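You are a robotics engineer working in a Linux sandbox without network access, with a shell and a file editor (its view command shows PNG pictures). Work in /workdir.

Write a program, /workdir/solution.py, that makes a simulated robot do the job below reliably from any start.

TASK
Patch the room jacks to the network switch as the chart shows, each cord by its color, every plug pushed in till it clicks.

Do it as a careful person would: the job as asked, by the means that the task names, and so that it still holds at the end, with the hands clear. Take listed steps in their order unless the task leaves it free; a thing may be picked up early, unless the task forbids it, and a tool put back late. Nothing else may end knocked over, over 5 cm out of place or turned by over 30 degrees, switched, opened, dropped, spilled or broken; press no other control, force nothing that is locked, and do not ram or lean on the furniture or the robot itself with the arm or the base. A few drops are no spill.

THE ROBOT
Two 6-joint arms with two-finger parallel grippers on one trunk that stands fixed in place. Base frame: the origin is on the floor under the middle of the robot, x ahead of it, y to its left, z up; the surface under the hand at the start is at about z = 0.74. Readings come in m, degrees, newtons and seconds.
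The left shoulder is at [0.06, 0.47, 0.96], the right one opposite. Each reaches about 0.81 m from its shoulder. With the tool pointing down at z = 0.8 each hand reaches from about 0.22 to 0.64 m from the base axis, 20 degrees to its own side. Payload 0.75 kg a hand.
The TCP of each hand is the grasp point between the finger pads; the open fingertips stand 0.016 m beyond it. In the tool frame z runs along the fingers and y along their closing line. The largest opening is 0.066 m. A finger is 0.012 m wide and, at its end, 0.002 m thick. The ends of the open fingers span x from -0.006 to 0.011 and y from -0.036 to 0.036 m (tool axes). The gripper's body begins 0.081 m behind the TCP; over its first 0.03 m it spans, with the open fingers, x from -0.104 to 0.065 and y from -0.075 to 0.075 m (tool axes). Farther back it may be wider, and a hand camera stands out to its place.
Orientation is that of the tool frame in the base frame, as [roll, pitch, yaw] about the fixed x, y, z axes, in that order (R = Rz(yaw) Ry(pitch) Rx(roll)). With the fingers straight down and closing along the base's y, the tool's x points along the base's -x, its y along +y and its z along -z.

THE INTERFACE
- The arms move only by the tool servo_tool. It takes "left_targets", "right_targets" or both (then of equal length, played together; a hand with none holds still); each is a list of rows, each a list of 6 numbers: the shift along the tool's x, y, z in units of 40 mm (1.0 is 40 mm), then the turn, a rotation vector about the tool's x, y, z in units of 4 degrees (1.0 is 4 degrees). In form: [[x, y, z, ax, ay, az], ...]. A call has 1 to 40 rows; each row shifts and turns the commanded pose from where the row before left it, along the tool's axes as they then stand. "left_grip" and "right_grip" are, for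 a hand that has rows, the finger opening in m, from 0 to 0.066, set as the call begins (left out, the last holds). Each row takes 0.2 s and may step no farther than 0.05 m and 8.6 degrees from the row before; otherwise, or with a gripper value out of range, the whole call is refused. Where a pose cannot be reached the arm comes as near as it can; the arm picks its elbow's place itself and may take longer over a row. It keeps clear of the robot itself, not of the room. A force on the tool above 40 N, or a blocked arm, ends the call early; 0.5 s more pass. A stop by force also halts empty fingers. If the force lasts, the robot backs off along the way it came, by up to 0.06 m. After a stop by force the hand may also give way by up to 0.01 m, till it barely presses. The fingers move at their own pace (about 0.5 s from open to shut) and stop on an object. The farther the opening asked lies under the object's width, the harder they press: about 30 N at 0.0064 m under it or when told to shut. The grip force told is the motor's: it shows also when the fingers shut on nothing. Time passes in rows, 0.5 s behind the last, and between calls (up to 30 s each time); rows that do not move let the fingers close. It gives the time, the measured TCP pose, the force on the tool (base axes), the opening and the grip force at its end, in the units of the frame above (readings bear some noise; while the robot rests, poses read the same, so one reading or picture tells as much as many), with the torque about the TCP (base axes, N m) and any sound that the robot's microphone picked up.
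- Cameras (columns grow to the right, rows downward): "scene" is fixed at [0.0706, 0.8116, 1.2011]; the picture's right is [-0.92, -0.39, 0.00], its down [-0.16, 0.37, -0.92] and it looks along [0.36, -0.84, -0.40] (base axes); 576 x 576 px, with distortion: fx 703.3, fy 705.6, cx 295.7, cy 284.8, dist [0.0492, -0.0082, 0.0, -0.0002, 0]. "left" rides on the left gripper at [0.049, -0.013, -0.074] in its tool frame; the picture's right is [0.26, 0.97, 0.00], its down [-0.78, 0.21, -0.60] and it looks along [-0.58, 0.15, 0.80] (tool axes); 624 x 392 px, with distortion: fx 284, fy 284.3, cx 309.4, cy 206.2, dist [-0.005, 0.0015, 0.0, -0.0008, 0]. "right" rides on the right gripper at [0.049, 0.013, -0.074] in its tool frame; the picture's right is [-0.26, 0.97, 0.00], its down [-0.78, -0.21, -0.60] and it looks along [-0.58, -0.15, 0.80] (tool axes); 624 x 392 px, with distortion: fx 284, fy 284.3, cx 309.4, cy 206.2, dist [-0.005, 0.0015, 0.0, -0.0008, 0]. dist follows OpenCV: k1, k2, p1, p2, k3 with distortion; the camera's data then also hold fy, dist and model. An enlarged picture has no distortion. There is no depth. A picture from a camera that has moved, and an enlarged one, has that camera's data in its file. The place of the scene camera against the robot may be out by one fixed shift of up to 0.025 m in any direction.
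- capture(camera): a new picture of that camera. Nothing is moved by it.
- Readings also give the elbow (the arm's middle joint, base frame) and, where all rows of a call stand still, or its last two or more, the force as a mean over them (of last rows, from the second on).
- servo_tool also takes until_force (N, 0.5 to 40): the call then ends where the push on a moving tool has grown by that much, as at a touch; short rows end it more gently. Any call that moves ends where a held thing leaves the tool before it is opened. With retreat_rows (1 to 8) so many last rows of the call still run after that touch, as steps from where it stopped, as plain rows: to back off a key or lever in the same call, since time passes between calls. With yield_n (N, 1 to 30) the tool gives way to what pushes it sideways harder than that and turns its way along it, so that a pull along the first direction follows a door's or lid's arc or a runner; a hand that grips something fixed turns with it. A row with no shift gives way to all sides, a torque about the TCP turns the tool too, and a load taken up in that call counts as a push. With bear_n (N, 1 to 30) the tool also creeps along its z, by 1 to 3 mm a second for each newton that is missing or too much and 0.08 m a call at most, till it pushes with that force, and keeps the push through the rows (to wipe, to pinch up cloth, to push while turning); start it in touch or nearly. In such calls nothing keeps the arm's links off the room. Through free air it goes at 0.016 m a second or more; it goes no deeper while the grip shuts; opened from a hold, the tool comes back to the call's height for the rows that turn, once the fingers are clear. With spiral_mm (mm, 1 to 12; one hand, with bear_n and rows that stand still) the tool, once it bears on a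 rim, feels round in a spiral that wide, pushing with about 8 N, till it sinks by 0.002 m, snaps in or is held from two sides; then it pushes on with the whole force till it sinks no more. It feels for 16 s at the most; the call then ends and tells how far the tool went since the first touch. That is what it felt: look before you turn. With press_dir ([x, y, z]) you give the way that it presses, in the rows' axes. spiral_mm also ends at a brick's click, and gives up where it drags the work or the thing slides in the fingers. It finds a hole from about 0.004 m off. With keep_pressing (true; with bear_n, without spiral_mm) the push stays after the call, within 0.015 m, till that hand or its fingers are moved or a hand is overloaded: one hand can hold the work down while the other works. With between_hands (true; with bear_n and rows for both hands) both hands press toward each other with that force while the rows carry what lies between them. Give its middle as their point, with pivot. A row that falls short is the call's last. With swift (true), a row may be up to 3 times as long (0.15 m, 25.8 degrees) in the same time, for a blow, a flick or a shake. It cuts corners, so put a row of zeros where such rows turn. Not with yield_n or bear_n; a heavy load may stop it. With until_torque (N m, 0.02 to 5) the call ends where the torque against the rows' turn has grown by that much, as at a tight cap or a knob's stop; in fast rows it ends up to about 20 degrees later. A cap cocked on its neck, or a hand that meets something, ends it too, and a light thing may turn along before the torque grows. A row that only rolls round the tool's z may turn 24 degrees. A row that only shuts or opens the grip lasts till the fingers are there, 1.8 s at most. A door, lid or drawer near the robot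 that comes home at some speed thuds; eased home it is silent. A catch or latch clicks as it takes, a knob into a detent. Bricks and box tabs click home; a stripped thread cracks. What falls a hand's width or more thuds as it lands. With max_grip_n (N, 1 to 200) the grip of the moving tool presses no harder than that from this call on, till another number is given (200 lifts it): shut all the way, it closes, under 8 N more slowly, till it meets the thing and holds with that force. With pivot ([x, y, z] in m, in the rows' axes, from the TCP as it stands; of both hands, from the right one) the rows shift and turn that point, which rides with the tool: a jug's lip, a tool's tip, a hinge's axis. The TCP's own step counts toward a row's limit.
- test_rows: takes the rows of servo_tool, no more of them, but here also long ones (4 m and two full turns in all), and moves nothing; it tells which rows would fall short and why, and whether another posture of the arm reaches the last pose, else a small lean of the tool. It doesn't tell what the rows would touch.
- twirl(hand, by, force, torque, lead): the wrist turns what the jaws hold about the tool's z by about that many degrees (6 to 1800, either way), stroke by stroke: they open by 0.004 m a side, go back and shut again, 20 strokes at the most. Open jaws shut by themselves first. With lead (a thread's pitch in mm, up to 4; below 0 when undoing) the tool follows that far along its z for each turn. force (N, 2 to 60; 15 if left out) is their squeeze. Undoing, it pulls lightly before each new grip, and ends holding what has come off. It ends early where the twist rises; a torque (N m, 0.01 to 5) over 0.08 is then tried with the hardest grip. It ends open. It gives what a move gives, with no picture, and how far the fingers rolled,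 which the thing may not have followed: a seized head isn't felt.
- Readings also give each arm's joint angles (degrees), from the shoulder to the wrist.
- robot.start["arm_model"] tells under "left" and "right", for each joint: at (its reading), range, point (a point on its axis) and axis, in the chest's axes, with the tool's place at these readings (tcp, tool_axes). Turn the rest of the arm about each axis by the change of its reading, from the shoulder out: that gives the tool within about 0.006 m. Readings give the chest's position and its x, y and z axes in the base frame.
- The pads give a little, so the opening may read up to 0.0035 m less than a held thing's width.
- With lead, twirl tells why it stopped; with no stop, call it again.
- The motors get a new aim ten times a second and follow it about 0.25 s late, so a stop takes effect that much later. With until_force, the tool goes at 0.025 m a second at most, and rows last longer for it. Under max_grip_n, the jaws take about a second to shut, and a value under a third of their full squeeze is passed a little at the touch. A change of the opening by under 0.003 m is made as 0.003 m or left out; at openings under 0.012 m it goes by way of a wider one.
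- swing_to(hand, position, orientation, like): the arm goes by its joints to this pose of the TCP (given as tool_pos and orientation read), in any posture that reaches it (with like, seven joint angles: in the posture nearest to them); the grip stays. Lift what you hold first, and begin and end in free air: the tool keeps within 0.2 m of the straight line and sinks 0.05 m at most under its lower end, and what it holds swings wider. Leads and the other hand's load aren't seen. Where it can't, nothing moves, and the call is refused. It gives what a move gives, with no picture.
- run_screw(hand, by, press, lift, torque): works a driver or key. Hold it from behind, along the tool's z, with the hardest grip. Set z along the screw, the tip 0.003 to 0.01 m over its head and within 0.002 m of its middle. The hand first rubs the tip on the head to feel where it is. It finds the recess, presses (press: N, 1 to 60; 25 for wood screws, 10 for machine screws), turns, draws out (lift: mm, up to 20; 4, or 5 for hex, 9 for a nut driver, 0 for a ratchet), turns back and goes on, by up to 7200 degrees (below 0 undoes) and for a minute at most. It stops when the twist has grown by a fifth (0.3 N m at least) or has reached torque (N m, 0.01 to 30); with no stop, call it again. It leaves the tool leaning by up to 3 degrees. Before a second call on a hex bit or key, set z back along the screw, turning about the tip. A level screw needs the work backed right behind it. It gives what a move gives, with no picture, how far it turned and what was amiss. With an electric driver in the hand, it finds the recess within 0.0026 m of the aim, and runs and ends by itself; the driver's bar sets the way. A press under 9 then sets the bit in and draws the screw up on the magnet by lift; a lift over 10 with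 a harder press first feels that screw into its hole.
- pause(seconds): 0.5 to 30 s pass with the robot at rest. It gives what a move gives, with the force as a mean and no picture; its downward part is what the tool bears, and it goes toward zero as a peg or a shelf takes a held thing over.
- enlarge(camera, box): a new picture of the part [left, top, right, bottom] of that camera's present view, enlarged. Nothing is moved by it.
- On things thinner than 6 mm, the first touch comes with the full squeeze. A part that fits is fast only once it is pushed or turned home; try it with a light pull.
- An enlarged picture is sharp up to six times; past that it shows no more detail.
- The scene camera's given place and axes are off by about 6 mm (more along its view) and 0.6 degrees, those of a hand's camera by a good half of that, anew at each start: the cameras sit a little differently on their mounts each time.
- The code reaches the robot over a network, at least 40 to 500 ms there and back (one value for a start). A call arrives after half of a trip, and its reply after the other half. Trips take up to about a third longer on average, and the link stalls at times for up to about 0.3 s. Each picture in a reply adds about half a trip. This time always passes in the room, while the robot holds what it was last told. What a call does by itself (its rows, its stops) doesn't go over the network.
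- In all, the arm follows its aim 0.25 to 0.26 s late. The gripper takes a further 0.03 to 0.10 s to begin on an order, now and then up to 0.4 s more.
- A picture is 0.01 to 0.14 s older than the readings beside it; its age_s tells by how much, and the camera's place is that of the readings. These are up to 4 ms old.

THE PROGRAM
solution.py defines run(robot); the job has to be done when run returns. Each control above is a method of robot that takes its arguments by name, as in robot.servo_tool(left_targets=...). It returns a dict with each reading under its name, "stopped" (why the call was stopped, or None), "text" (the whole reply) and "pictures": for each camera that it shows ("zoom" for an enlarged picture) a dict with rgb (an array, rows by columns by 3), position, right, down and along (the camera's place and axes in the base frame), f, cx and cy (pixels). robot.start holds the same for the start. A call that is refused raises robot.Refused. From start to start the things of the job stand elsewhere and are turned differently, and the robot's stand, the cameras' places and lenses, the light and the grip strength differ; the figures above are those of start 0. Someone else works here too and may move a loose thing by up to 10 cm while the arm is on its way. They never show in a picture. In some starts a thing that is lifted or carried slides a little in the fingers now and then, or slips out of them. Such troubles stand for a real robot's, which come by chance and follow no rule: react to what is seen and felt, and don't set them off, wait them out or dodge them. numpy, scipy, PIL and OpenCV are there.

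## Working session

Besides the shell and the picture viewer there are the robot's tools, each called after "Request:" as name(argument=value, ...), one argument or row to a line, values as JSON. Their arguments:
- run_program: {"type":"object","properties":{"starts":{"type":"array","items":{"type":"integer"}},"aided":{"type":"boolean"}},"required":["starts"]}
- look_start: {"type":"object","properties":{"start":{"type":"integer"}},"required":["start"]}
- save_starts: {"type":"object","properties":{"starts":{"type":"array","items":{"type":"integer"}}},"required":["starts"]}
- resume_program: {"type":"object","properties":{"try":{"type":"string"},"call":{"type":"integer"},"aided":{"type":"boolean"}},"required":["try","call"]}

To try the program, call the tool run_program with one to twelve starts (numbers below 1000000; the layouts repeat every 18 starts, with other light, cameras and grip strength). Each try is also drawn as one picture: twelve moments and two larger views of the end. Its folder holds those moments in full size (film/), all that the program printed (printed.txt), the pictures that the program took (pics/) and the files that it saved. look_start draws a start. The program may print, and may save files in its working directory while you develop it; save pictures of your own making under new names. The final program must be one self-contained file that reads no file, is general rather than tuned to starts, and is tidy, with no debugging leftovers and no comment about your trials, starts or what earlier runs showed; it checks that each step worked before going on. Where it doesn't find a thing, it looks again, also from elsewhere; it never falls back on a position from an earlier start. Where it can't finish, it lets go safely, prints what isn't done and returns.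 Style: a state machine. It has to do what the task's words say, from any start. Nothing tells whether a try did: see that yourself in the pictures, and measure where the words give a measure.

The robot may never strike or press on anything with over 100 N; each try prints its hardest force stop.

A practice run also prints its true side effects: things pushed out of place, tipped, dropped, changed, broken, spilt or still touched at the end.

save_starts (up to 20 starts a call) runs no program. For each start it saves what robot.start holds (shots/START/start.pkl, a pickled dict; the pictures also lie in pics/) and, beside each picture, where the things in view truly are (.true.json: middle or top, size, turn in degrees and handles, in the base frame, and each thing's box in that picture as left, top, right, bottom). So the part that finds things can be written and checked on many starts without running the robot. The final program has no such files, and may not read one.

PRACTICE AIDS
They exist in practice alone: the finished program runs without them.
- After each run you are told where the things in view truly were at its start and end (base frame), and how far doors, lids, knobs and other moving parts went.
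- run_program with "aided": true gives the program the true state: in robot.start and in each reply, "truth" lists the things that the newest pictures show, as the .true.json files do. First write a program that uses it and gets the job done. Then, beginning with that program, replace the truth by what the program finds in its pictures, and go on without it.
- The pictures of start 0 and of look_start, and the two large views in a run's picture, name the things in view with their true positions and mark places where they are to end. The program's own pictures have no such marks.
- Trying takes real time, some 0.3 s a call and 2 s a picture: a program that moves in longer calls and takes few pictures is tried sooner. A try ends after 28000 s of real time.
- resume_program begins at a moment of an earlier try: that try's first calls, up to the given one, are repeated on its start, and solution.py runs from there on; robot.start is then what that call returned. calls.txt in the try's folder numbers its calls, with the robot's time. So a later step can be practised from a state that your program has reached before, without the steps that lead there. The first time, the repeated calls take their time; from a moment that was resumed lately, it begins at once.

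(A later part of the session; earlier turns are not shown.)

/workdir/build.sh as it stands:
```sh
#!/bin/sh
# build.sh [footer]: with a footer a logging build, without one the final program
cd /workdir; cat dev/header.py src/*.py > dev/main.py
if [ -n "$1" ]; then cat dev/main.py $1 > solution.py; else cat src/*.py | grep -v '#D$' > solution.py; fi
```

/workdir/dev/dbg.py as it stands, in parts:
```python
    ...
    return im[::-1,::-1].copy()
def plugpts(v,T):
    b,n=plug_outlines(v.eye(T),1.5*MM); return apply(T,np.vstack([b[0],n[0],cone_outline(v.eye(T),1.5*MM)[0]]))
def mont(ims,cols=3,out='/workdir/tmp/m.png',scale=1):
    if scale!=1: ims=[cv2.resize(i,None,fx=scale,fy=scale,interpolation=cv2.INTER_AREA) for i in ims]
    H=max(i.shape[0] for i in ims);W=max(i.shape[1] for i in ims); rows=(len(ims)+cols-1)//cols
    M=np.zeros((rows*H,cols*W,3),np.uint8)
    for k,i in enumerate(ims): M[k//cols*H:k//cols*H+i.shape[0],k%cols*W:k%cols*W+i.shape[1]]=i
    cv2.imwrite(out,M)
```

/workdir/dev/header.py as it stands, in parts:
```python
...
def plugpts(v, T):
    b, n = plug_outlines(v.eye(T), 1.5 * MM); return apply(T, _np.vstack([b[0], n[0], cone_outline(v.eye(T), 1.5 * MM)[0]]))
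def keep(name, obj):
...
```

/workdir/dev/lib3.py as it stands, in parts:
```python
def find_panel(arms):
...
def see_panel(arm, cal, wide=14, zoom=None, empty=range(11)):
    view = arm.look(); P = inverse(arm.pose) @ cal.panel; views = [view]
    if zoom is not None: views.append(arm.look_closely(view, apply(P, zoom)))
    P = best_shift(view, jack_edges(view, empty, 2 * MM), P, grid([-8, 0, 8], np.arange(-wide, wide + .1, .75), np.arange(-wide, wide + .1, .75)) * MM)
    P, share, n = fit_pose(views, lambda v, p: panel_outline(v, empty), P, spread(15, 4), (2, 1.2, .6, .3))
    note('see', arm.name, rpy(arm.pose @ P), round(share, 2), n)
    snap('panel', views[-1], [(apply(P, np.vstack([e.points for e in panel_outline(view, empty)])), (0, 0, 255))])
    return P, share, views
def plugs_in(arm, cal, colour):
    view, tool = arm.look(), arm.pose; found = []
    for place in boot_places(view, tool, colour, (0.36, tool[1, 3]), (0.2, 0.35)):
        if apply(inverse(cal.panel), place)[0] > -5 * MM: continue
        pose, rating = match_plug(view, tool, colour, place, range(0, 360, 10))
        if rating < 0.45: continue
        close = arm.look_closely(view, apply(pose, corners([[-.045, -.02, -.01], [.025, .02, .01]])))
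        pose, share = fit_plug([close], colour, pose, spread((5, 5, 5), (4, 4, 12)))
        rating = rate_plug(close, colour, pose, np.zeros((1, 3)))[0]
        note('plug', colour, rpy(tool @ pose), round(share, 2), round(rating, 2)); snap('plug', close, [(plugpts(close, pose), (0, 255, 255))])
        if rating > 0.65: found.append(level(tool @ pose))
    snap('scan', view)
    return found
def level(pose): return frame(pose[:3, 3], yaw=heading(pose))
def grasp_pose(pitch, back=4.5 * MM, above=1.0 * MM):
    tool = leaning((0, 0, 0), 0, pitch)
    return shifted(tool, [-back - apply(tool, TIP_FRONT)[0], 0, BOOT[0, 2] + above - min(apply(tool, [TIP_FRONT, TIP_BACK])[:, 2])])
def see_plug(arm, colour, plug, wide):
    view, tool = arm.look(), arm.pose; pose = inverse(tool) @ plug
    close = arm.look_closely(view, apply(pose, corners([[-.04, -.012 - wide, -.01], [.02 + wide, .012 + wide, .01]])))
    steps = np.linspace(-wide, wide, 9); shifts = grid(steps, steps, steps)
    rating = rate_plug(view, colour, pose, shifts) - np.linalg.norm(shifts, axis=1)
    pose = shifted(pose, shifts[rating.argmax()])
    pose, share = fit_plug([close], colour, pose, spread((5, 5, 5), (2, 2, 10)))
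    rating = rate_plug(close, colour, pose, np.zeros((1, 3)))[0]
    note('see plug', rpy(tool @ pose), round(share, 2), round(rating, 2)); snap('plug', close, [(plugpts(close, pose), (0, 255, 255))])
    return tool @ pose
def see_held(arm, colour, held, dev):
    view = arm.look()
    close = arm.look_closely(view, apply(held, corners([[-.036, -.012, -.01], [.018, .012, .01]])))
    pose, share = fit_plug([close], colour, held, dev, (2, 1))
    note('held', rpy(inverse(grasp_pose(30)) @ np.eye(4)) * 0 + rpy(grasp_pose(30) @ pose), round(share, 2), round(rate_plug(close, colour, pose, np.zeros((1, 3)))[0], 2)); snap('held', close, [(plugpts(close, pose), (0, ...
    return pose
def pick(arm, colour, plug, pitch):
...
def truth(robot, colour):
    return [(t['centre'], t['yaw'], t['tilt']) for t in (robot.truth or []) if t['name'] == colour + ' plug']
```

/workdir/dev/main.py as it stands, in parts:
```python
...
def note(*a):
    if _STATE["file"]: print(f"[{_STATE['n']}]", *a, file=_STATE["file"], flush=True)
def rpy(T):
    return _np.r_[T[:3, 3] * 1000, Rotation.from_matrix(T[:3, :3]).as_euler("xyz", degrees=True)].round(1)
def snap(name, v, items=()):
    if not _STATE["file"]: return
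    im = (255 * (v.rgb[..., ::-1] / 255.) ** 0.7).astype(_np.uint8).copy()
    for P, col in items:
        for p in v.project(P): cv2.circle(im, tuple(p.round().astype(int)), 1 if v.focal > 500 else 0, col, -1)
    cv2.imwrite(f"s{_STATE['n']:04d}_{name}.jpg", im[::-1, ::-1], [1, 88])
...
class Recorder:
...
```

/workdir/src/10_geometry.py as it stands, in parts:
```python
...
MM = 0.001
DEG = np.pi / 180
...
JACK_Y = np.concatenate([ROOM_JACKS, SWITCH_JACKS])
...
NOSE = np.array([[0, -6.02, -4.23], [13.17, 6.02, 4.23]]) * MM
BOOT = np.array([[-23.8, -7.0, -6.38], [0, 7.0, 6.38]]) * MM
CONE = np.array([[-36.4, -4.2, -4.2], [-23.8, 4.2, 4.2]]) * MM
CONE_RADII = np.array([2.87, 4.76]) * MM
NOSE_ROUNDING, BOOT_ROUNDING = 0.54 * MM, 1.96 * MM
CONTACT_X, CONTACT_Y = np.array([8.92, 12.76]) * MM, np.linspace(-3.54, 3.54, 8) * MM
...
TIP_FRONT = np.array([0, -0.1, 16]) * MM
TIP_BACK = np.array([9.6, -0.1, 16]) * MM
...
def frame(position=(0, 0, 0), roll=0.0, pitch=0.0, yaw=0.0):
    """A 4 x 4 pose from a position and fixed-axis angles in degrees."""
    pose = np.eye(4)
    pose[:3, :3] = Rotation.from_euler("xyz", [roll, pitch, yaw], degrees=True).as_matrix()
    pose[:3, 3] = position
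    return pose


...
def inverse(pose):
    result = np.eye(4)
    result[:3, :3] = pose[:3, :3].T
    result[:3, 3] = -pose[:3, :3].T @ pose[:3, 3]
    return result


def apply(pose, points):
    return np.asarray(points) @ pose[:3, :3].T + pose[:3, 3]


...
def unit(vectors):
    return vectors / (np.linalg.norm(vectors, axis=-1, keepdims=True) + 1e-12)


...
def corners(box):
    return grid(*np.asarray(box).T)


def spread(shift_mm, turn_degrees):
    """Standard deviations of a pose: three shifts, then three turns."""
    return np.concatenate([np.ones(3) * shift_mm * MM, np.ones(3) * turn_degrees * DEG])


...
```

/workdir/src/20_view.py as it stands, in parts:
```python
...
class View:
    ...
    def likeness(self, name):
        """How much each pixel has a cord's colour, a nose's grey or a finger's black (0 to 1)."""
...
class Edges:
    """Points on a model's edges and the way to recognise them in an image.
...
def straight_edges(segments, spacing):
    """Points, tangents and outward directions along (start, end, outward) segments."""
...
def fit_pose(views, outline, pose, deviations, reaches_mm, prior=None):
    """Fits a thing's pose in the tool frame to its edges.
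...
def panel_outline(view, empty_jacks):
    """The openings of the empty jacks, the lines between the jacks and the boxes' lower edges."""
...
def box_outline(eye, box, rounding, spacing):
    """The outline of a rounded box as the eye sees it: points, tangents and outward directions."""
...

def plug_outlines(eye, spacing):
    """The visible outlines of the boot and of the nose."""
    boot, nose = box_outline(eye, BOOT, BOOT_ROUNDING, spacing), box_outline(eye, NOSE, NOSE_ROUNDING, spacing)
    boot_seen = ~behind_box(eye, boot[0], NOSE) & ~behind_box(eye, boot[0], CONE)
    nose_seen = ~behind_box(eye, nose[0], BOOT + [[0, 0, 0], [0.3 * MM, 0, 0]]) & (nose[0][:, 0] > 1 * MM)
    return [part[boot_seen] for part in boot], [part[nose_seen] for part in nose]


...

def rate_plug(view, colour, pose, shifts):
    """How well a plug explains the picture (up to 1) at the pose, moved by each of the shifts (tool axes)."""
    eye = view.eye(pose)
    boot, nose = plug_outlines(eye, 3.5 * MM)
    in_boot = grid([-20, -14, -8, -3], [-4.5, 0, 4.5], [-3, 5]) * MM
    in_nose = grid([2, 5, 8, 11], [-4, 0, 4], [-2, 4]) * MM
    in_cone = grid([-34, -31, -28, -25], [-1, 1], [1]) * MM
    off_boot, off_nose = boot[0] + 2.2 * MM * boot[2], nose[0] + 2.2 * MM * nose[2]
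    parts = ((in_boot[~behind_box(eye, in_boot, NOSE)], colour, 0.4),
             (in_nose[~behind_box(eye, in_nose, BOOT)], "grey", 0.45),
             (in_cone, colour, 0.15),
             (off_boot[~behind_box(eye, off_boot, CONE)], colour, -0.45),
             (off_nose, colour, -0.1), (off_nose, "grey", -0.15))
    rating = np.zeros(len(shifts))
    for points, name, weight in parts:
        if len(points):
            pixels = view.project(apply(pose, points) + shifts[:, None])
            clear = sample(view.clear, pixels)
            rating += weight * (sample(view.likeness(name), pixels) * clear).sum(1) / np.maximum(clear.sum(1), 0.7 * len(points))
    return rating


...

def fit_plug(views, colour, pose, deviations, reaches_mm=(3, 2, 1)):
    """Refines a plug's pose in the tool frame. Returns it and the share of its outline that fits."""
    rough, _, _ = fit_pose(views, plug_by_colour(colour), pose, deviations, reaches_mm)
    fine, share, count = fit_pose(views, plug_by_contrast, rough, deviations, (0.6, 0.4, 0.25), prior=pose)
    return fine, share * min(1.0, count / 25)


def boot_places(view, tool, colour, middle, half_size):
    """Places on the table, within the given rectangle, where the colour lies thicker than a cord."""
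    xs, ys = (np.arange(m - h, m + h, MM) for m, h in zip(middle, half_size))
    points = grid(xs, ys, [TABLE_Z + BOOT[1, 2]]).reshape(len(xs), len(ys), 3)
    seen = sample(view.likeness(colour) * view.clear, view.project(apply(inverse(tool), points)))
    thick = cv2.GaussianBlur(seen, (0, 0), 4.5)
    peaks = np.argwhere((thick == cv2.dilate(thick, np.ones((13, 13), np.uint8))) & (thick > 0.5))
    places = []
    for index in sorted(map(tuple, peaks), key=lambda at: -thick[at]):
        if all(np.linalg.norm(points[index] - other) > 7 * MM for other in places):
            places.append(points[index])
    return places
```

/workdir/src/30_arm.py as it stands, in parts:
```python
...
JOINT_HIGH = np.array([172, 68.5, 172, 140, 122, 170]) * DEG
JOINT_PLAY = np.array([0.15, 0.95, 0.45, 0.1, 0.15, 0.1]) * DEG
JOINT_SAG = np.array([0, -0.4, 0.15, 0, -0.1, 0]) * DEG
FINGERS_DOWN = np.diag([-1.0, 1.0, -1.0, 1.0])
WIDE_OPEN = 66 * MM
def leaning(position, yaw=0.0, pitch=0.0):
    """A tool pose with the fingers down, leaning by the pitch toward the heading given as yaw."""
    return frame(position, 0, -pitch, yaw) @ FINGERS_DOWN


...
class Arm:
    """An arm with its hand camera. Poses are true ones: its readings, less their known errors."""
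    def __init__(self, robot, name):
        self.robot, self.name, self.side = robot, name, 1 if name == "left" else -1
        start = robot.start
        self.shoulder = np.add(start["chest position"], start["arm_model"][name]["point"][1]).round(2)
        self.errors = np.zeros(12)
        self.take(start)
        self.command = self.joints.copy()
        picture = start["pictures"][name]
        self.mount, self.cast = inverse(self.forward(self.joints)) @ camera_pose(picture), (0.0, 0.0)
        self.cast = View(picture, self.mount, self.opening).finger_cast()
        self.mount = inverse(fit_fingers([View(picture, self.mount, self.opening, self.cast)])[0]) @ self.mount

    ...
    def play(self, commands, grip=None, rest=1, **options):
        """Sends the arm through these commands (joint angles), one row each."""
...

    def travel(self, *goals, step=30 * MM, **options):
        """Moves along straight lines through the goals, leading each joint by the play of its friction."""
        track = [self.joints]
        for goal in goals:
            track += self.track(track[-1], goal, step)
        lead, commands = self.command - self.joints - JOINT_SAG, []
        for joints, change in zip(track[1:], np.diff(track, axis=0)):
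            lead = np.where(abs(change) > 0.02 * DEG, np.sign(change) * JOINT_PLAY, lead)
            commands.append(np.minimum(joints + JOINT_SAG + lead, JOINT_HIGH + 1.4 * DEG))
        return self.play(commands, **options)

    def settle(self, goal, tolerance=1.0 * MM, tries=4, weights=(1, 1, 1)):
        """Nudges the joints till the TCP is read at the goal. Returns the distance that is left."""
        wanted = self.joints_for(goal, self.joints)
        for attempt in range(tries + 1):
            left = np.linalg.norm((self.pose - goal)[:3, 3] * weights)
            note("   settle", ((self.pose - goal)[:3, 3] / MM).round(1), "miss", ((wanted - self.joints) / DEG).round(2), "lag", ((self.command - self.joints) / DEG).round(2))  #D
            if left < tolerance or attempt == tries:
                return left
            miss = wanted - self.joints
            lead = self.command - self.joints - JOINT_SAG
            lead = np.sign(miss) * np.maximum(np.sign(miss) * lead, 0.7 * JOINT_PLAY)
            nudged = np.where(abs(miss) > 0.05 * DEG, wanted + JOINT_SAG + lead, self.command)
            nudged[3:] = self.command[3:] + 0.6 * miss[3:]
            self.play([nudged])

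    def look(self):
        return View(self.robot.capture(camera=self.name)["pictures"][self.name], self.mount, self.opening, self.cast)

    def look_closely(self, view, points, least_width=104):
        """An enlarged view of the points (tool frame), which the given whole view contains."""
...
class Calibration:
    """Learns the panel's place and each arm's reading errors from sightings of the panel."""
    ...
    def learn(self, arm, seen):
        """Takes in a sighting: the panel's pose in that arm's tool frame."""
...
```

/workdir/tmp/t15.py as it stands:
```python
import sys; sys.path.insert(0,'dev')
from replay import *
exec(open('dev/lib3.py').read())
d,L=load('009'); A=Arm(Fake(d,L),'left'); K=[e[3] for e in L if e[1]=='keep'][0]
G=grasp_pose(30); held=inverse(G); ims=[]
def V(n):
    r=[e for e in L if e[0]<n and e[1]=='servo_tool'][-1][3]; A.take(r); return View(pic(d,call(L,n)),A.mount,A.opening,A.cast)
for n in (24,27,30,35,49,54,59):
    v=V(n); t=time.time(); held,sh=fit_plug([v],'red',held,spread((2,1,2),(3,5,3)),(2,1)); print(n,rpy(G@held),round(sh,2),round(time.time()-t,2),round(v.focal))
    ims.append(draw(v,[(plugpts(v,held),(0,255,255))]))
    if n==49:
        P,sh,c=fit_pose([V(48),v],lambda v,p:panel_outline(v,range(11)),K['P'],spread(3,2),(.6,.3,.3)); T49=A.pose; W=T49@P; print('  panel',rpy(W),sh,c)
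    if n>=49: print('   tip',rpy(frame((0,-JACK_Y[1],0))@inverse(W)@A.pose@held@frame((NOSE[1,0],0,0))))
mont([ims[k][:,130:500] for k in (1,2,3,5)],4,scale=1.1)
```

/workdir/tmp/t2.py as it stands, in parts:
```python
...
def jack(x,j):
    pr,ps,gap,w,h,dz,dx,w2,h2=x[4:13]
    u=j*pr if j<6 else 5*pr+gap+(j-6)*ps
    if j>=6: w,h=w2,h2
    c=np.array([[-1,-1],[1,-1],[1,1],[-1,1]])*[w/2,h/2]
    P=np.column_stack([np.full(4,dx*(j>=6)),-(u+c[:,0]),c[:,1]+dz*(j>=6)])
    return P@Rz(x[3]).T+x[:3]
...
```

View /workdir/tmp/m.png

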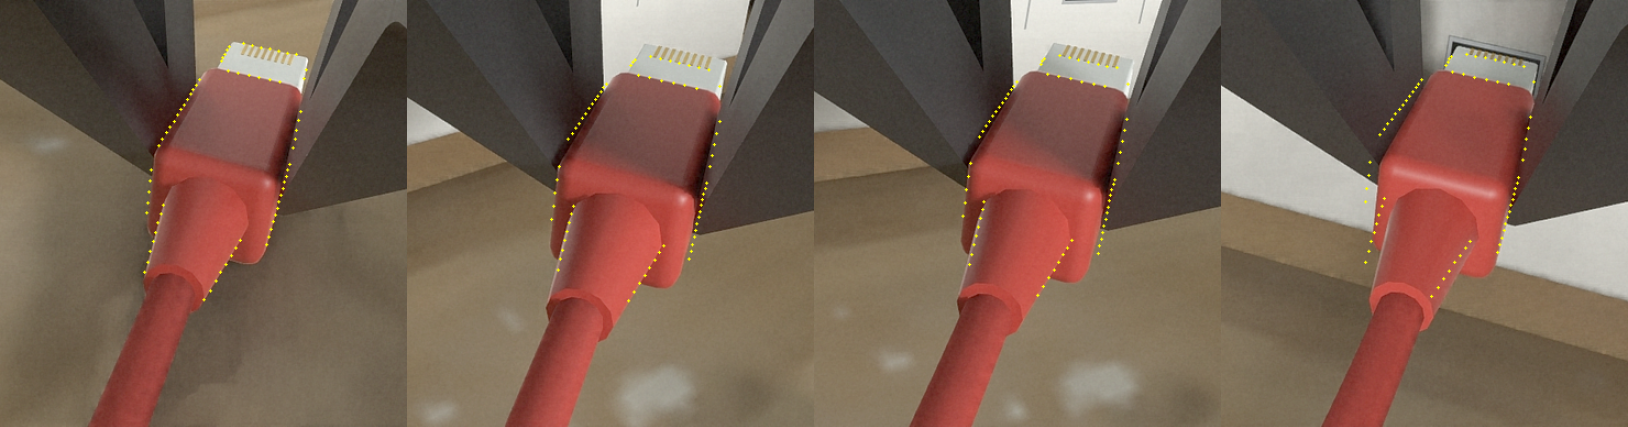

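```bash
cd /workdir && python3 - <<'E'
s=open('src/20_view.py').read()
a=s.index('def plug_outlines'); b=s.index('def rate_plug')
s=s[:a]+'''def corner_outline(eye, box, rounding):
    """The arcs at a rounded box's corners, as box_outline gives its sides."""
    inner = box + [[rounding], [-rounding]]
    sight = unit(eye - box.mean(0))
    first = unit(np.cross(sight, [0.3, 0.5, 0.8]))
    angles = np.arange(0, 360, 18)[:, None] * DEG
    outward = np.cos(angles) * first + np.sin(angles) * np.cross(sight, first)
    centres = np.where(outward > 0, inner[1], inner[0])
    sights = unit(eye - centres)
    outward = unit(outward - sights * (outward * sights).sum(1, keepdims=True))
    valid = (np.where(outward > 0, inner[1], inner[0]) == centres).all(1)
    return [part[valid] for part in (centres + rounding * outward, np.cross(sights, outward), outward)]


def cone_outline(eye, spacing):
    """The sides of the cone behind the boot, and the rim of its end where that faces the eye."""
    out = unit(np.cross([1, 0, 0], eye))
    sides = straight_edges([([CONE[0, 0], 0, 0] + sign * out * CONE_RADII[0], [CONE[1, 0], 0, 0] + sign * out * CONE_RADII[1],
                             sign * out) for sign in (1, -1)], spacing)
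    angles = np.linspace(-80, 80, int(7 * MM / spacing) if eye[0] < CONE[0, 0] else 0)[:, None] * DEG
    radial = np.sin(angles) * out + np.cos(angles) * np.cross(out, [1, 0, 0])
    rim = [CONE[0, 0], 0, 0] + CONE_RADII[0] * radial, np.cross([1, 0, 0], radial), radial
    return [np.vstack(parts) for parts in zip(sides, rim)]


def contact_outline():
    top, segments = NOSE[1, 2], []
    for y in CONTACT_Y:
        segments += [((CONTACT_X[0], y + side * 0.25 * MM, top), (CONTACT_X[1], y + side * 0.25 * MM, top), (0, side, 0))
                     for side in (1, -1)]
        segments.append(((CONTACT_X[0], y - 0.1 * MM, top), (CONTACT_X[0], y + 0.1 * MM, top), (-1, 0, 0)))
    return straight_edges(segments, 2 * MM)


def unhidden(eye, outline):
    """The part of an outline that the plug itself doesn't hide from the eye."""
    ray = outline[0][:, None] + unit(eye - outline[0])[:, None] * np.arange(0.7, 30, 1.0)[:, None] * MM
    hidden = np.zeros(ray.shape[:2], bool)
    for box, rounding in ((BOOT, BOOT_ROUNDING), (NOSE, NOSE_ROUNDING)):
        beyond = abs(ray - box.mean(0)) - (box[1] - box[0]) / 2 + rounding
        hidden |= np.linalg.norm(np.maximum(beyond, 0), axis=2) < rounding - 0.1 * MM
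    radius = np.interp(ray[..., 0], CONE[:, 0], CONE_RADII, left=CORD_RADIUS, right=0)
    hidden |= np.linalg.norm(ray[..., 1:], axis=2) < radius - 0.2 * MM
    return [part[~hidden.any(1)] for part in outline]


def plug_outlines(eye, spacing):
    """The visible outlines of the boot and of the nose."""
    nose = box_outline(eye, NOSE, NOSE_ROUNDING, spacing)
    return (unhidden(eye, box_outline(eye, BOOT, BOOT_ROUNDING, spacing)),
            unhidden(eye, [part[nose[0][:, 0] > 1 * MM] for part in nose]))


def plug_by_colour(colour):
    def outline(view, pose):
        boot, nose = plug_outlines(view.eye(pose), 1.0 * MM)
        return [Edges(*boot, -view.likeness(colour), "step", 0.05), Edges(*nose, -view.likeness("grey"), "step", 0.05)]
    return outline


def plug_by_contrast(masked, depth=0.0):
    """All edges of a plug whose nose may be this deep in a jack."""
    def outline(view, pose):
        eye = view.eye(pose)
        boot, nose = plug_outlines(eye, 0.8 * MM)
        parts = [boot, unhidden(eye, cone_outline(eye, 1.0 * MM)), unhidden(eye, corner_outline(eye, BOOT, BOOT_ROUNDING))]
        edges = [Edges(*part, view.tone, "any", 0.1, masked) for part in parts + [nose] * (depth < 1.5 * MM)]
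        if view.focal * MM > 6 * np.linalg.norm(eye) and eye[2] > BOOT[1, 2] and depth < 1.5 * MM:
            edges.append(Edges(*unhidden(eye, contact_outline()), view.tone[..., 2], "step", 0.1, masked))
        return edges
    return outline


'''+s[b:]
a=s.index('def fit_plug'); b=s.index('def boot_places')
s=s[:a]+'''def fit_plug(view, starts, deviations, masked=True, depth=0.0):
    """The best fit of a plug (tool frame) from several start poses, and the share of its outline that fits."""
    best = (starts[0], 0.0)
    for start in starts:
        pose, share, count = fit_pose([view], plug_by_contrast(masked, depth), start, deviations, (1.2, 0.7, 0.4, 0.25, 0.25), starts[0])
        best = max(best, (pose, share * min(1.0, count / 40)), key=lambda fit: fit[1])
        if best[1] > 0.88:
            break
    return best


def fit_lying_plug(view, colour, pose):
    deviations = spread(5, (4, 3, 12))
    rough, _, _ = fit_pose([view], plug_by_colour(colour), pose, deviations, (3, 2, 1))
    return fit_plug(view, [rough, pose] + [rough @ frame((x * MM, 0, 0)) for x in (-2, 2)], deviations)


def fit_held_plug(view, pose, depth=0.0):
    """The plug may have slid between the pads, or swivelled about them."""
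    pivot = frame(apply(inverse(pose), (TIP_FRONT + TIP_BACK) / 2) * [1, 0, 1])
    changes = sorted(itertools.product((0, -2, 2), (0, -2, 2), (0, -7, 7, -15, 15)), key=lambda c: abs(c[0]) + abs(c[1]) + abs(c[2]) / 4)
    starts = [pose @ pivot @ frame((x * MM, 0, z * MM), pitch=pitch) @ inverse(pivot) for x, z, pitch in changes]
    return fit_plug(view, starts, spread((3, 0.7, 3), (2, 8, 2)), masked=False, depth=depth)


'''+s[b:]
open('src/20_view.py','w').write(s)
s=open('src/10_geometry.py').read()
s=s.replace("CONE_RADII = np.array([2.87, 4.76]) * MM","CONE_RADII, CORD_RADIUS = np.array([2.87, 4.76]) * MM, 2.3 * MM")
open('src/10_geometry.py','w').write(s)
s=open('dev/header.py').read()
s=s.replace("b, n = plug_outlines(v.eye(T), 1.5 * MM); return apply(T, _np.vstack([b[0], n[0], cone_outline(v.eye(T), 1.5 * MM)[0]]))","return apply(T, _np.vstack([e.points[::2] for e in plug_by_contrast(False)(v, T)[:4]]))")
open('dev/header.py','w').write(s)
s=open('dev/dbg.py').read(); a=s.index('def plugpts'); b=s.index('def mont')
open('dev/dbg.py','w').write(s[:a]+s[b:])
E
./build.sh dev/e4.py; sed -i "s/held,sh=fit_plug(\[v\],'red',held,spread((2,1,2),(3,5,3)),(2,1))/held,sh=fit_held_plug(v,held)/; s/(24,27,30,35,49,54,59)/(24,27,30,35,49,54,59,64,69)/; s/spread(3,2),(.6,.3,.3)/spread(3,.5),(.6,.3,.3)/; s/(1,2,3,5)/(2,3,5,7)/" tmp/t15.py; python3 tmp/t15.py
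```

```text
24 [-0.58  0.8   0.42 -1.07 -0.81 -0.13] 0.9 0.03 582
27 [-0.83  0.05  0.66 -0.4  -0.67 -0.8 ] 0.85 1.55 640
30 [-0.45  0.07  0.48 -0.67 -0.52 -0.73] 0.89 0.04 706
35 [-0.4   0.08  0.45 -0.54 -0.5  -0.71] 0.88 0.04 692
49 [ 0.63  0.3  -0.01  0.24 -0.67 -0.79] 0.96 0.04 782
  panel [469.09 126.83 793.2   -1.28   0.29   2.62] 0.9347826086956522 129
   tip [-7.1  -0.69 -6.7   0.85 -5.54 -1.58]
54 [-0.34  0.27  0.65  0.67 -1.52 -0.12] 0.84 1.59 671
   tip [ 2.3  -0.65  0.01  0.51 -8.15  0.71]
59 [ -1.62   0.27   3.04  -0.06 -11.88  -0.18] 0.92 0.07 671
   tip [  1.68  -0.52   0.31   0.19 -17.9    0.56]
64 [ -4.74   0.27   5.71  -0.24 -25.08   0.13] 0.94 0.29 671
   tip [  1.25  -0.75   1.13   0.09 -30.6    0.75]
69 [ -8.76   0.27   7.3    0.   -37.57   0.36] 0.97 0.08 671
   tip [  2.19  -0.93   2.82   0.58 -42.98   0.57]
```

```bash
cd /workdir && sed -i 's/if best\[1\] > 0.88:/if best[1] > 0.8:/' src/20_view.py && python3 - <<'E'
s=open('src/30_arm.py').read()
a=s.index('    def travel('); b=s.index('    def settle(')
s=s[:a]+'''    def travel(self, *goals, step=30 * MM, free=True, **options):
        """Moves along straight lines through the goals. Friction makes each joint trail its command,
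        so it is led by as much as it last trailed in free air when it went that way."""
        track = [self.joints]
        for goal in goals:
            track += self.track(track[-1], goal, step)
        lead, commands = self.command - self.joints, []
        for joints, change in zip(track[1:], np.diff(track, axis=0)):
            lead = np.where(change > 0.03 * DEG, self.trail[1], np.where(change < -0.03 * DEG, self.trail[0], lead))
            commands.append(np.minimum(joints + lead, JOINT_HIGH + 1.4 * DEG))
        done = self.play(commands, **options)
        if done and free:
            for way, sign in enumerate((-1, 1)):
                telling = (sign * change > 0.1 * DEG) * TRAIL_LEARNING
                self.trail[way] += telling * np.clip(self.command - self.joints - self.trail[way], -0.4 * DEG, 0.4 * DEG)
        note("   travel", self.name, "miss", ((self.pose - goals[-1])[:3, 3] / MM).round(1), "dq", (change / DEG).round(2), "lag", ((self.command - self.joints) / DEG).round(2))  #D
        return done

'''+s[b:]
s=s.replace("        self.command = self.joints.copy()\n","        self.command, self.trail = self.joints.copy(), JOINT_SAG + np.array([-JOINT_PLAY, JOINT_PLAY])\n")
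s=s.replace("FINGERS_DOWN =","TRAIL_LEARNING = np.array([0.6, 0.7, 0.6, 0, 0.4, 0])\nFINGERS_DOWN =")
open('src/30_arm.py','w').write(s)
s=open('dev/lib3.py').read()
s=s.replace("fit_plug([close], colour, pose, spread((5, 5, 5), (4, 4, 12)))","fit_lying_plug(close, colour, pose)").replace("fit_plug([close], colour, pose, spread((5, 5, 5), (2, 2, 10)))","fit_lying_plug(close, colour, pose)")
s=s.replace("fit_plug([close], colour, held, dev, (2, 1))","fit_held_plug(close, held, depth)").replace("def see_held(arm, colour, held, dev):","def see_held(arm, colour, held, dev=None, depth=0):")
s=s.replace("corners([[-.036, -.012, -.01], [.018, .012, .01]])","np.array([[-.039, -.005, -.006], [-.039, .005, -.006], [.016, -.009, .007], [.016, .009, .007]])")
s=s.replace("rpy(inverse(grasp_pose(30)) @ np.eye(4)) * 0 + rpy(grasp_pose(30) @ pose)","rpy(grasp_pose(PITCH) @ pose)").replace("; snap('heldw', view)","")
s=s.replace("above=1.0 * MM","above=3.5 * MM").replace("back=4.5 * MM","back=3.5 * MM")
open('dev/lib3.py','w').write(s+"PITCH = 18\n")
E
cat dev/lib3.py > dev/e5.py; cat >> dev/e5.py <<'E'
def near_panel(arm, cal, W, jack, dev):
    y = JACK_Y[jack]; J = frame((0, y, 0))
    view = arm.look(); P = inverse(arm.pose) @ W
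    close = arm.look_closely(view, apply(P @ J, [[0, -.016, -.007], [0, .016, -.007], [0, .016, .02], [0, -.016, .02]]))
    def outline(v, p):
        es = panel_outline(v, range(11))
        for e in es: e.points = e.points - [0, y, 0]
        return es
    Q, share, n = fit_pose([view, close], outline, P @ J, dev, (2, 1.2, .6, .3, .3) if dev[0] > .002 else (.8, .5, .3, .3))
    note('near', rpy(inverse(P @ J) @ Q), round(share, 2), n)
    snap('panel', close, [(apply(Q, np.vstack([e.points for e in outline(view, Q)])), (0, 0, 255))])
    return arm.pose @ Q @ inverse(J)
def run(robot):
    robot = Recorder(robot)
    try:
        arms = L, R = [Arm(robot, n) for n in ('left', 'right')]
        R.travel(leaning((0.28, -0.38, 1.0)))
        arm, seen = find_panel(arms)
        cal = Calibration(arms, arm.pose @ seen); cal.learn(arm, seen)
        for p, yaw, pitch in (((-0.07, 0.1, 0.06), 0, 20), ((-0.1, 0.15, 0.08), -30, 10), ((-0.14, 0.1, 0.16), 0, 0)):
            L.travel(cal.panel @ leaning(p, yaw, pitch), rest=2); P, sh, _ = see_panel(L, cal); cal.learn(L, P)
        plugs = plugs_in(L, cal, 'red'); plug = max(plugs, key=lambda p: p[0, 3])
        held = pick(L, 'red', plug, PITCH)
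        jack = 1; J = frame((0, JACK_Y[jack], 0)); TIP = frame((NOSE[1, 0], 0, 0))
        def at(W, x, y=0, z=0): return W @ J @ frame((x * MM, y * MM, z * MM)) @ inverse(held @ TIP)
        def tip(W): return rpy(inverse(W @ J) @ L.pose @ held @ TIP)
        L.travel(at(cal.panel, -35), step=15 * MM)
        P, sh, _ = see_panel(L, cal, 10); cal.learn(L, P); W = L.pose @ P
        for trial, (y, z) in enumerate(((0, 0), (0, 0), (0, 0), (1, 0), (-1, 0), (0, 1), (0, -1), (0, 0))):
            note('TRIAL', trial, y, z)
            L.travel(at(W, -20, y, z), step=10 * MM); held = see_held(L, 'red', held)
            L.travel(at(W, -14, y, z)); W = near_panel(L, cal, W, jack, spread(3, .5))
            L.travel(at(W, -9, y, z)); W = near_panel(L, cal, W, jack, spread(.7, .3))
            for x in (-5, -2, 1, 3.5, 6):
                L.travel(at(W, x, y, z), free=x < 0); note('TIP', x, tip(W), L.force)
            held = see_held(L, 'red', held, depth=.003); note('END', tip(W), truth(robot, 'red')[-1:])
    finally: robot.close()
E
./build.sh dev/e5.py
```

```text
(no output)
```

Request:
run_program(
  starts=[0],
  aided=true,
)

```text
start 0: the program ran to its end; ended at 128 s after 158 calls; force stops 0; side effects: patch red b is still touched; picture: runs/012_start0/film.png
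truly, at the start (base frame, m): blue patch cord middle [0.338, -0.068, 0.743]; blue plug middle [0.263, 0.029, 0.746], turned 21.0 degrees; blue plug middle [0.306, 0.053, 0.746], turned 24.0 degrees; red patch cord middle [0.307, 0.31, 0.744]; red plug middle [0.361, 0.202, 0.746], turned -141.0 degrees; red plug middle [0.399, 0.222, 0.746], turned -143.0 degrees; green patch cord middle [0.352, -0.078, 0.746]; green plug middle [0.389, 0.04, 0.747], turned -29.0 degrees; green plug middle [0.431, 0.019, 0.747], turned -29.0 degrees; yellow patch cord middle [0.256, 0.265, 0.743]; yellow plug middle [0.247, 0.138, 0.746], turned -176.0 degrees; yellow plug middle [0.293, 0.148, 0.746], turned -170.0 degrees; beige star tile middle [0.37, -0.285, 0.745], turned -89.0 degrees; black and red corner tile middle [0.46, -0.285, 0.745], turned -88.0 degrees; black border strip middle [0.285, -0.315, 0.747], turned -90.0 degrees; plain red tile middle [0.55, -0.285, 0.745], turned -2.0 degrees
truly, at the end (base frame, m): blue patch cord middle [0.338, -0.068, 0.743]; blue plug middle [0.263, 0.029, 0.746], turned 21.0 degrees; blue plug middle [0.306, 0.053, 0.746], turned 24.0 degrees; red patch cord middle [0.309, 0.284, 0.756]; red plug middle [0.376, 0.184, 0.746], turned -128.0 degrees; red plug middle [0.444, 0.27, 0.79], turned -90.0 degrees; green patch cord middle [0.352, -0.078, 0.746]; green plug middle [0.389, 0.04, 0.747], turned -29.0 degrees; green plug middle [0.431, 0.019, 0.747], turned -29.0 degrees; yellow patch cord middle [0.254, 0.264, 0.743]; yellow plug middle [0.247, 0.138, 0.746], turned -176.0 degrees; yellow plug middle [0.293, 0.148, 0.746], turned -171.0 degrees; green tile spacer middle [0.295, -0.428, 0.753], turned -90.0 degrees; black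 border strip middle [0.285, -0.315, 0.747], turned -90.0 degrees; green tile spacer middle [0.295, -0.481, 0.753], turned -90.0 degrees; plain red tile middle [0.37, -0.37, 0.745], turned -3.0 degrees
```

```bash
cd /workdir && cut -c1-200 runs/012_start0/log.txt | sed 's/  */ /g' | grep -v settle | tail -n +12 | awk '/TRIAL 2/{q=1} !(q&&/travel/)'
```

```text
[8] travel left miss [ 0.1 0.1 -1.3] dq [-1.65 0.24 -3.06 -0.07 4.56 -6.6 ] lag [ 0.02 0.22 -0.28 -0.36 0.15 0.16]
[9] see left [460.1 128. 789.2 0.2 -0. 0.7] 0.98 396
[9] calib misfit left [-0.4 -0.6 -0.5 0.2 0. 0. ]
[11] plug red [399.4 215.2 748.3 1.5 -0.6 -52.3] 0.93 0.92
[12] plug red [361.9 194.7 747.9 0.4 -0.8 -50.6] 0.82 0.93
[13] travel left miss [ 2. -0.8 4.7] dq [-0.08 3.61 0.72 -1.79 -4.23 1.96] lag [-0.08 0.8 0.82 -0.46 -0.89 0.47]
[15] see plug [399.7 213.8 748.2 -0.6 -0.2 -52.2] 0.91 0.96
[16] travel left miss [0.7 1.6 1.4] dq [-0.22 4.03 0.43 -2.67 -4.03 2.67] lag [-0.19 0.83 0.66 -0.76 -0.76 0.55]
[19] see plug [399.6 213.9 747.9 -0.7 0. -52.2] 0.88 0.96
[20] travel left miss [ 0.3 -0.2 0.7] dq [-0.03 0.98 -0.04 -1.07 -0.85 1.04] lag [-0.21 0.86 -0.33 -0.09 -0.55 0.05]
[22] see plug [399.8 213.7 747.3 -0.9 -0.7 -52.3] 0.86 0.95
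[22] before closing [-0.4 0.1 -1.2 -0.1 -0.1 0. ] [-8. 4.6 6.5]
[23] closed 0.0129 30.0 [-6.1 4.1 5.87]
[25] held [-0.1 0.2 -1.2 -1.1 -0.2 0.3] 0.82 0.98
[26] travel left miss [ 0.7 1.3 -3.4] dq [-0.07 -1.68 -0.24 1.49 1.84 -1.66] lag [-0.32 -1.69 -0.32 0.25 0.56 -0.48]
[28] held [ 0.2 0.2 -1.4 -1.1 -0.4 0.3] 0.87 1.0
[29] travel left miss [-1.1 0.8 -0.7] dq [-0.23 -0.14 0.51 3.2 0.05 -7.02] lag [-0.01 -1.58 0.79 0.1 -0.32 -0.06]
[30] see left [463.2 125.7 789.9 -0.1 0.7 1.1] 0.92 60
[30] calib misfit left [ 2. 1.1 -0.2 0.1 -0.7 0.5]
[30] TRIAL 0 0 0
[31] travel left miss [-0.9 0.6 -2.2] dq [ 0.87 0.94 -1.87 -1.5 0.56 2.02] lag [ 0.24 0.54 -0.36 -0.35 0.29 0.4 ]
[33] held [ 0.3 0.2 -1.5 -0.5 -0.5 -0.1] 0.86 0.87
[34] travel left miss [ 0. -1.1 -0. ] dq [ 0.83 0.23 -1.05 -1.51 -0.06 1.72] lag [ 0.39 0.6 -0.37 -0.48 -0.39 0.83]
[36] near [-1.3 0.1 0.5 0.4 -0.4 -0.1] 0.92 108
[37] travel left miss [ 0.2 0.6 -0.5] dq [ 0.23 0.34 -0.66 0.46 0.47 0.3 ] lag [ 0.32 0.55 -0.42 -0.36 0.39 0.47]
[39] near [ 0. -0.2 0.2 0. -0. 0. ] 0.72 78
[40] travel left miss [0.5 0.4 0.4] dq [ 0.3 0.37 -0.87 -0.7 0.35 0.89] lag [ 0.31 0.61 -0.43 -0.46 0.38 0.5 ]
[40] TIP -5 [-4.5 0.5 0.4 0. -0.2 0.1] [-12.2 6.5 3.1]
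[41] travel left miss [-0.1 0.7 0.3] dq [ 0.25 0.38 -0.63 -0.62 0.22 0.91] lag [ 0.32 0.72 -0.6 -0.5 0.47 0.56]
[41] TIP -2 [-2.1 0.7 0.3 0. -0.2 0.1] [-12.1 7.1 1.6]
[42] travel left miss [-0.2 0.7 0. ] dq [ 0.26 0.45 -0.79 -0.65 0.31 0.97] lag [ 0.37 0.75 -0.7 -0.64 0.46 0.73]
[42] TIP 1 [ 0.8 0.8 0.1 0.1 -0.2 0.1] [-12.6 6.3 2.7]
[43] travel left miss [-0.7 0.3 0.1] dq [ 0.26 0.35 -0.68 -0.75 0.22 1.05] lag [ 0.4 0.77 -0.68 -0.41 0.38 0.46]
[43] TIP 3.5 [ 2.9 0.4 0.1 0.1 -0.1 0. ] [-14.1 6.5 3.8]
[44] travel left miss [-1.8 -0.2 0. ] dq [ 0.29 0.37 -0.66 -0.52 0.14 0.78] lag [ 0.57 0.8 -0.73 -0.44 0.21 0.65]
[44] TIP 6 [ 4.2 -0.1 -0. 0.2 0.1 0.1] [-16.3 6.5 5.3]
[46] held [ 0. 0.1 -1.3 -0.6 -0.2 -0.2] 0.8 0.88
[46] END [ 3.9 -0.2 0.2 0.1 0.3 -0.1] [([0.445, 0.27, 0.79], -89.0, 89)]
[46] TRIAL 1 0 0
[47] travel left miss [ 0.1 1.4 -0.9] dq [-0.72 -0.88 1.64 0.87 -0.61 -1.61] lag [-0.23 -1.52 0.42 -0.26 -0.11 0.31]
[49] held [ 0.3 0.2 -1.5 -0.6 -0.6 -0.2] 0.87 0.87
[50] travel left miss [0.6 0.2 0.5] dq [ 0.44 0.67 -1.7 -1.6 1.19 2.21] lag [ 0.34 0.62 -0.27 -0.23 -0. 0.6 ]
[52] near [-0.2 -0.1 -0.2 -0.2 -0.3 -0.2] 0.97 124
[53] travel left miss [ 0.5 -0.2 -0.1] dq [ 0.51 0.35 -0.34 -0.33 -0.74 1.3 ] lag [ 0.26 0.57 -0.24 0.2 -0.46 -0. ]
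[55] near [-0.1 0.2 0.3 0. -0. 0. ] 0.68 76
[56] travel left miss [-0. -0.3 -0.3] dq [ 0.27 0.3 -0.6 -0.01 0.22 0.56] lag [ 0.36 0.42 -0.01 0.35 -0.19 -0.03]
[56] TIP -5 [-5.1 -0.2 -0.4 0.2 0.2 0. ] [-10.7 6.7 2.2]
[57] travel left miss [-0.5 0.3 0.3] dq [ 0.32 0.16 -0.31 -0.12 -0.24 0.39] lag [ 0.31 0.55 -0.16 0.09 -0.59 -0.04]
[57] TIP -2 [-2.6 0.4 0.2 0. 0.1 0.1] [-10.4 4.8 4.5]
[58] travel left miss [-0.6 0.6 -0.1] dq [ 0.23 0.41 -0.64 -0.07 0.04 0.38] lag [ 0.36 0.53 -0.15 -0.2 -0.19 0.56]
[58] TIP 1 [ 0.3 0.8 -0.2 0.1 0.1 0.4] [-11.5 7.4 2.3]
[59] travel left miss [-1. -0.4 0.1] dq [ 0.25 0.28 -0.51 -0.31 -0.11 0.88] lag [ 0.42 0.6 -0.19 0.05 -0.65 0.39]
[59] TIP 3.5 [ 2.5 -0.2 0.1 -0.1 0.1 0.3] [-11.6 5.5 3.9]
[60] travel left miss [-1.3 -0.7 -0.1] dq [ 0.3 0.34 -0.55 -0.06 0.01 0.71] lag [ 0.57 0.6 -0.32 -0.48 -0.66 1.2 ]
[60] TIP 6 [ 4.8 -0.5 -0. -0.1 -0.1 0.5] [-12.9 5.4 8.1]
[62] held [-0. 0.1 -1.2 -0.4 -0. -0.2] 0.8 0.88
[62] END [ 4.4 -0.6 0.1 0.1 0.4 0.5] [([0.445, 0.27, 0.79], -89.0, 89)]
[62] TRIAL 2 0 0
[65] held [ 0.4 0.2 -1.5 -0.1 -0.6 -0.1] 0.86 0.88
[68] near [ 0.7 0. -0.5 -0. 0.1 -0.1] 0.97 121
[71] near [-0.6 0.2 0.5 0. 0. 0. ] 0.72 81
[72] TIP -5 [-5.3 -0.2 -0.1 -0.2 -0.1 0.4] [-11.6 6.6 2.1]
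[73] TIP -2 [-1.7 -0.7 -0.4 -0.2 -0.2 0.3] [-11.4 7. 2.3]
[74] TIP 1 [ 1.4 0.3 0.3 -0.1 -0.2 0.2] [-11.7 6.9 3.4]
[75] TIP 3.5 [ 2.6 0. -0.1 -0.1 0. 0.2] [-13.1 6.6 2.5]
[76] TIP 6 [ 4.8 -0.6 -0. -0. 0.2 0.2] [-17.7 8.3 6.2]
[78] held [ 0.4 0.2 -1.3 -0.6 -2.7 -0.3] 0.81 0.89
[78] END [ 4.8 -0.6 0.7 -0.5 -2. 0. ] [([0.445, 0.27, 0.79], -90.0, 89)]
[78] TRIAL 3 1 0
[81] held [ 0.3 0.2 -1.5 -0.1 -0.6 -0.1] 0.85 0.86
[84] near [ 0.9 -0.4 -0.3 -0.1 0.1 -0.2] 0.97 119
[87] near [-0.2 0.2 -0.2 -0. 0. 0.1] 0.71 77
[88] TIP -5 [-5.3 1.8 -0.6 0.2 -0.1 0. ] [-10.7 5.6 2.4]
[89] TIP -2 [-1.6 1.3 0.4 0.1 -0.1 0.1] [-11.3 7.2 2.3]
[90] TIP 1 [ 1. 0.3 0. 0.1 -0.1 0.1] [-12.8 7. 2. ]
[91] TIP 3.5 [ 2.5 0.1 0.5 0.1 -0.1 0.1] [-14.3 6.7 4.1]
[92] TIP 6 [ 3.9 -0.5 0.4 0. 0.1 0.1] [-17.4 8.2 6.1]
[94] held [ 0. 0.1 -1.2 -0.3 -0.3 -0.3] 0.83 0.88
[94] END [ 3.6 -0.6 0.6 -0.2 0.3 -0.1] [([0.445, 0.27, 0.79], -90.0, 89)]
[94] TRIAL 4 -1 0
[97] held [ 0.3 0.2 -1.5 -0.2 -0.7 -0.2] 0.85 0.88
[100] near [ 0.1 0. 0.2 0.2 -0.6 -0.1] 0.96 108
[103] near [-0.6 -0.1 0.2 -0.1 0.1 0.1] 0.68 78
[104] TIP -5 [-5.5 -2. 0.6 -0.3 -0.1 -0. ] [-11.9 7.2 2.4]
[105] TIP -2 [-1.7 -1.9 0.3 -0.3 -0.1 -0. ] [-11. 6.8 1.7]
[106] TIP 1 [ 0.9 -1.3 -0.1 0.2 0.1 -0.1] [-12.3 7.1 2.7]
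[107] TIP 3.5 [ 2.6 -0.6 -1.3 0.2 0.4 0.2] [-16.7 10.1 5.3]
[108] TIP 6 [ 4.1 -0.4 -1.5 0.2 0.5 0.4] [-18.9 10.2 6.5]
[110] held [ 0.3 0.1 -0.5 -0.5 -6. -0.4] 0.81 0.89
[110] END [ 4. -0.5 0.7 -0.1 -4.8 0.2] [([0.444, 0.27, 0.789], -89.0, 92)]
[110] TRIAL 5 0 1
[113] held [ 0.5 0.3 -0.9 0.2 -4. -0. ] 0.83 0.88
[116] near [ 0.1 -0.2 0.2 0.2 0. 0.2] 0.94 118
[119] near [ 0. 0.3 -0.3 0.1 0.1 0.1] 0.74 82
[120] TIP -5 [-4.9 -0.3 0.5 0.1 -0.1 -0.2] [-11.9 5.5 1.9]
[121] TIP -2 [-1.7 0.1 1.1 0.2 -0.1 -0.1] [-11.4 6.8 2.1]
[122] TIP 1 [ 0.4 1.6 1.2 0. -0.1 0.2] [-11.2 6. 4.4]
[123] TIP 3.5 [3.2 0.2 0.1 0.1 0.1 0.2] [-14.9 6.5 4.1]
[124] TIP 6 [ 4.3 -0.4 0.1 0.2 0.2 0.2] [-16.7 8.1 4.4]
[126] held [ 0.1 0.2 -0.6 -0.2 -3.6 -0.1] 0.81 0.89
[126] END [ 4. -0.5 0.3 -0.1 0.6 0.2] [([0.444, 0.27, 0.79], -89.0, 89)]
[126] TRIAL 6 0 -1
[129] held [ 0.5 0.3 -0.9 1. -4.1 0. ] 0.83 0.87
[132] near [-0.4 -0.1 0.1 0. -0.1 0. ] 0.97 120
[135] near [0. 0. 0.1 0. 0. 0. ] 0.72 84
[136] TIP -5 [-4. -0.7 -0.5 -0.1 -0.3 0.1] [-12.1 6. 2.7]
[137] TIP -2 [-1. 0.3 -1. 0.2 0.2 0.4] [-8.8 4.8 4.3]
[138] TIP 1 [ 2.1 -0.8 -0.5 -0.2 -0.2 0.4] [-10.5 6. 4.1]
[139] TIP 3.5 [ 3.2 -0.3 -0.2 -0.2 -0.2 0.3] [-14.9 6.5 3.9]
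[140] TIP 6 [ 4.4 -0.1 -0.2 0.1 -0. 0.3] [-16.5 8.1 4.7]
[142] held [ 0. 0.1 -0.5 0. -3.8 -0.2] 0.83 0.88
[142] END [ 3.9 -0.4 0.2 -0.9 0.3 0.1] [([0.444, 0.27, 0.79], -89.0, 90)]
[142] TRIAL 7 0 0
[145] held [ 0.6 0.4 -0.9 1.6 -4.6 0. ] 0.85 0.87
[148] near [ 0.8 0. -0.5 -0.2 0.2 -0.3] 0.96 123
[151] near [-0.5 -0. 0.3 0. -0. 0.1] 0.74 86
[152] TIP -5 [-5.2 0.2 -0.1 -0. 0.2 0.2] [-11.8 5.9 2. ]
[153] TIP -2 [-2.1 0.2 -0.4 -0. 0.2 0.2] [-11.8 6.4 1.8]
[154] TIP 1 [ 0.2 1. -0.2 0.4 -0.1 -0.1] [-12.6 6.2 3.4]
[155] TIP 3.5 [ 3. -0.1 0.1 -0.1 0.1 0.3] [-14.6 6.9 4.1]
[156] TIP 6 [3.9 0. 0.2 0.2 0.2 0.1] [-16.7 6.7 3.7]
[158] held [ 0.1 0.2 -0.6 0.1 -3.9 -0. ] 0.8 0.88
[158] END [ 3.5 -0.1 0.4 -1.3 0.9 -0. ] [([0.444, 0.27, 0.79], -90.0, 89)]
```

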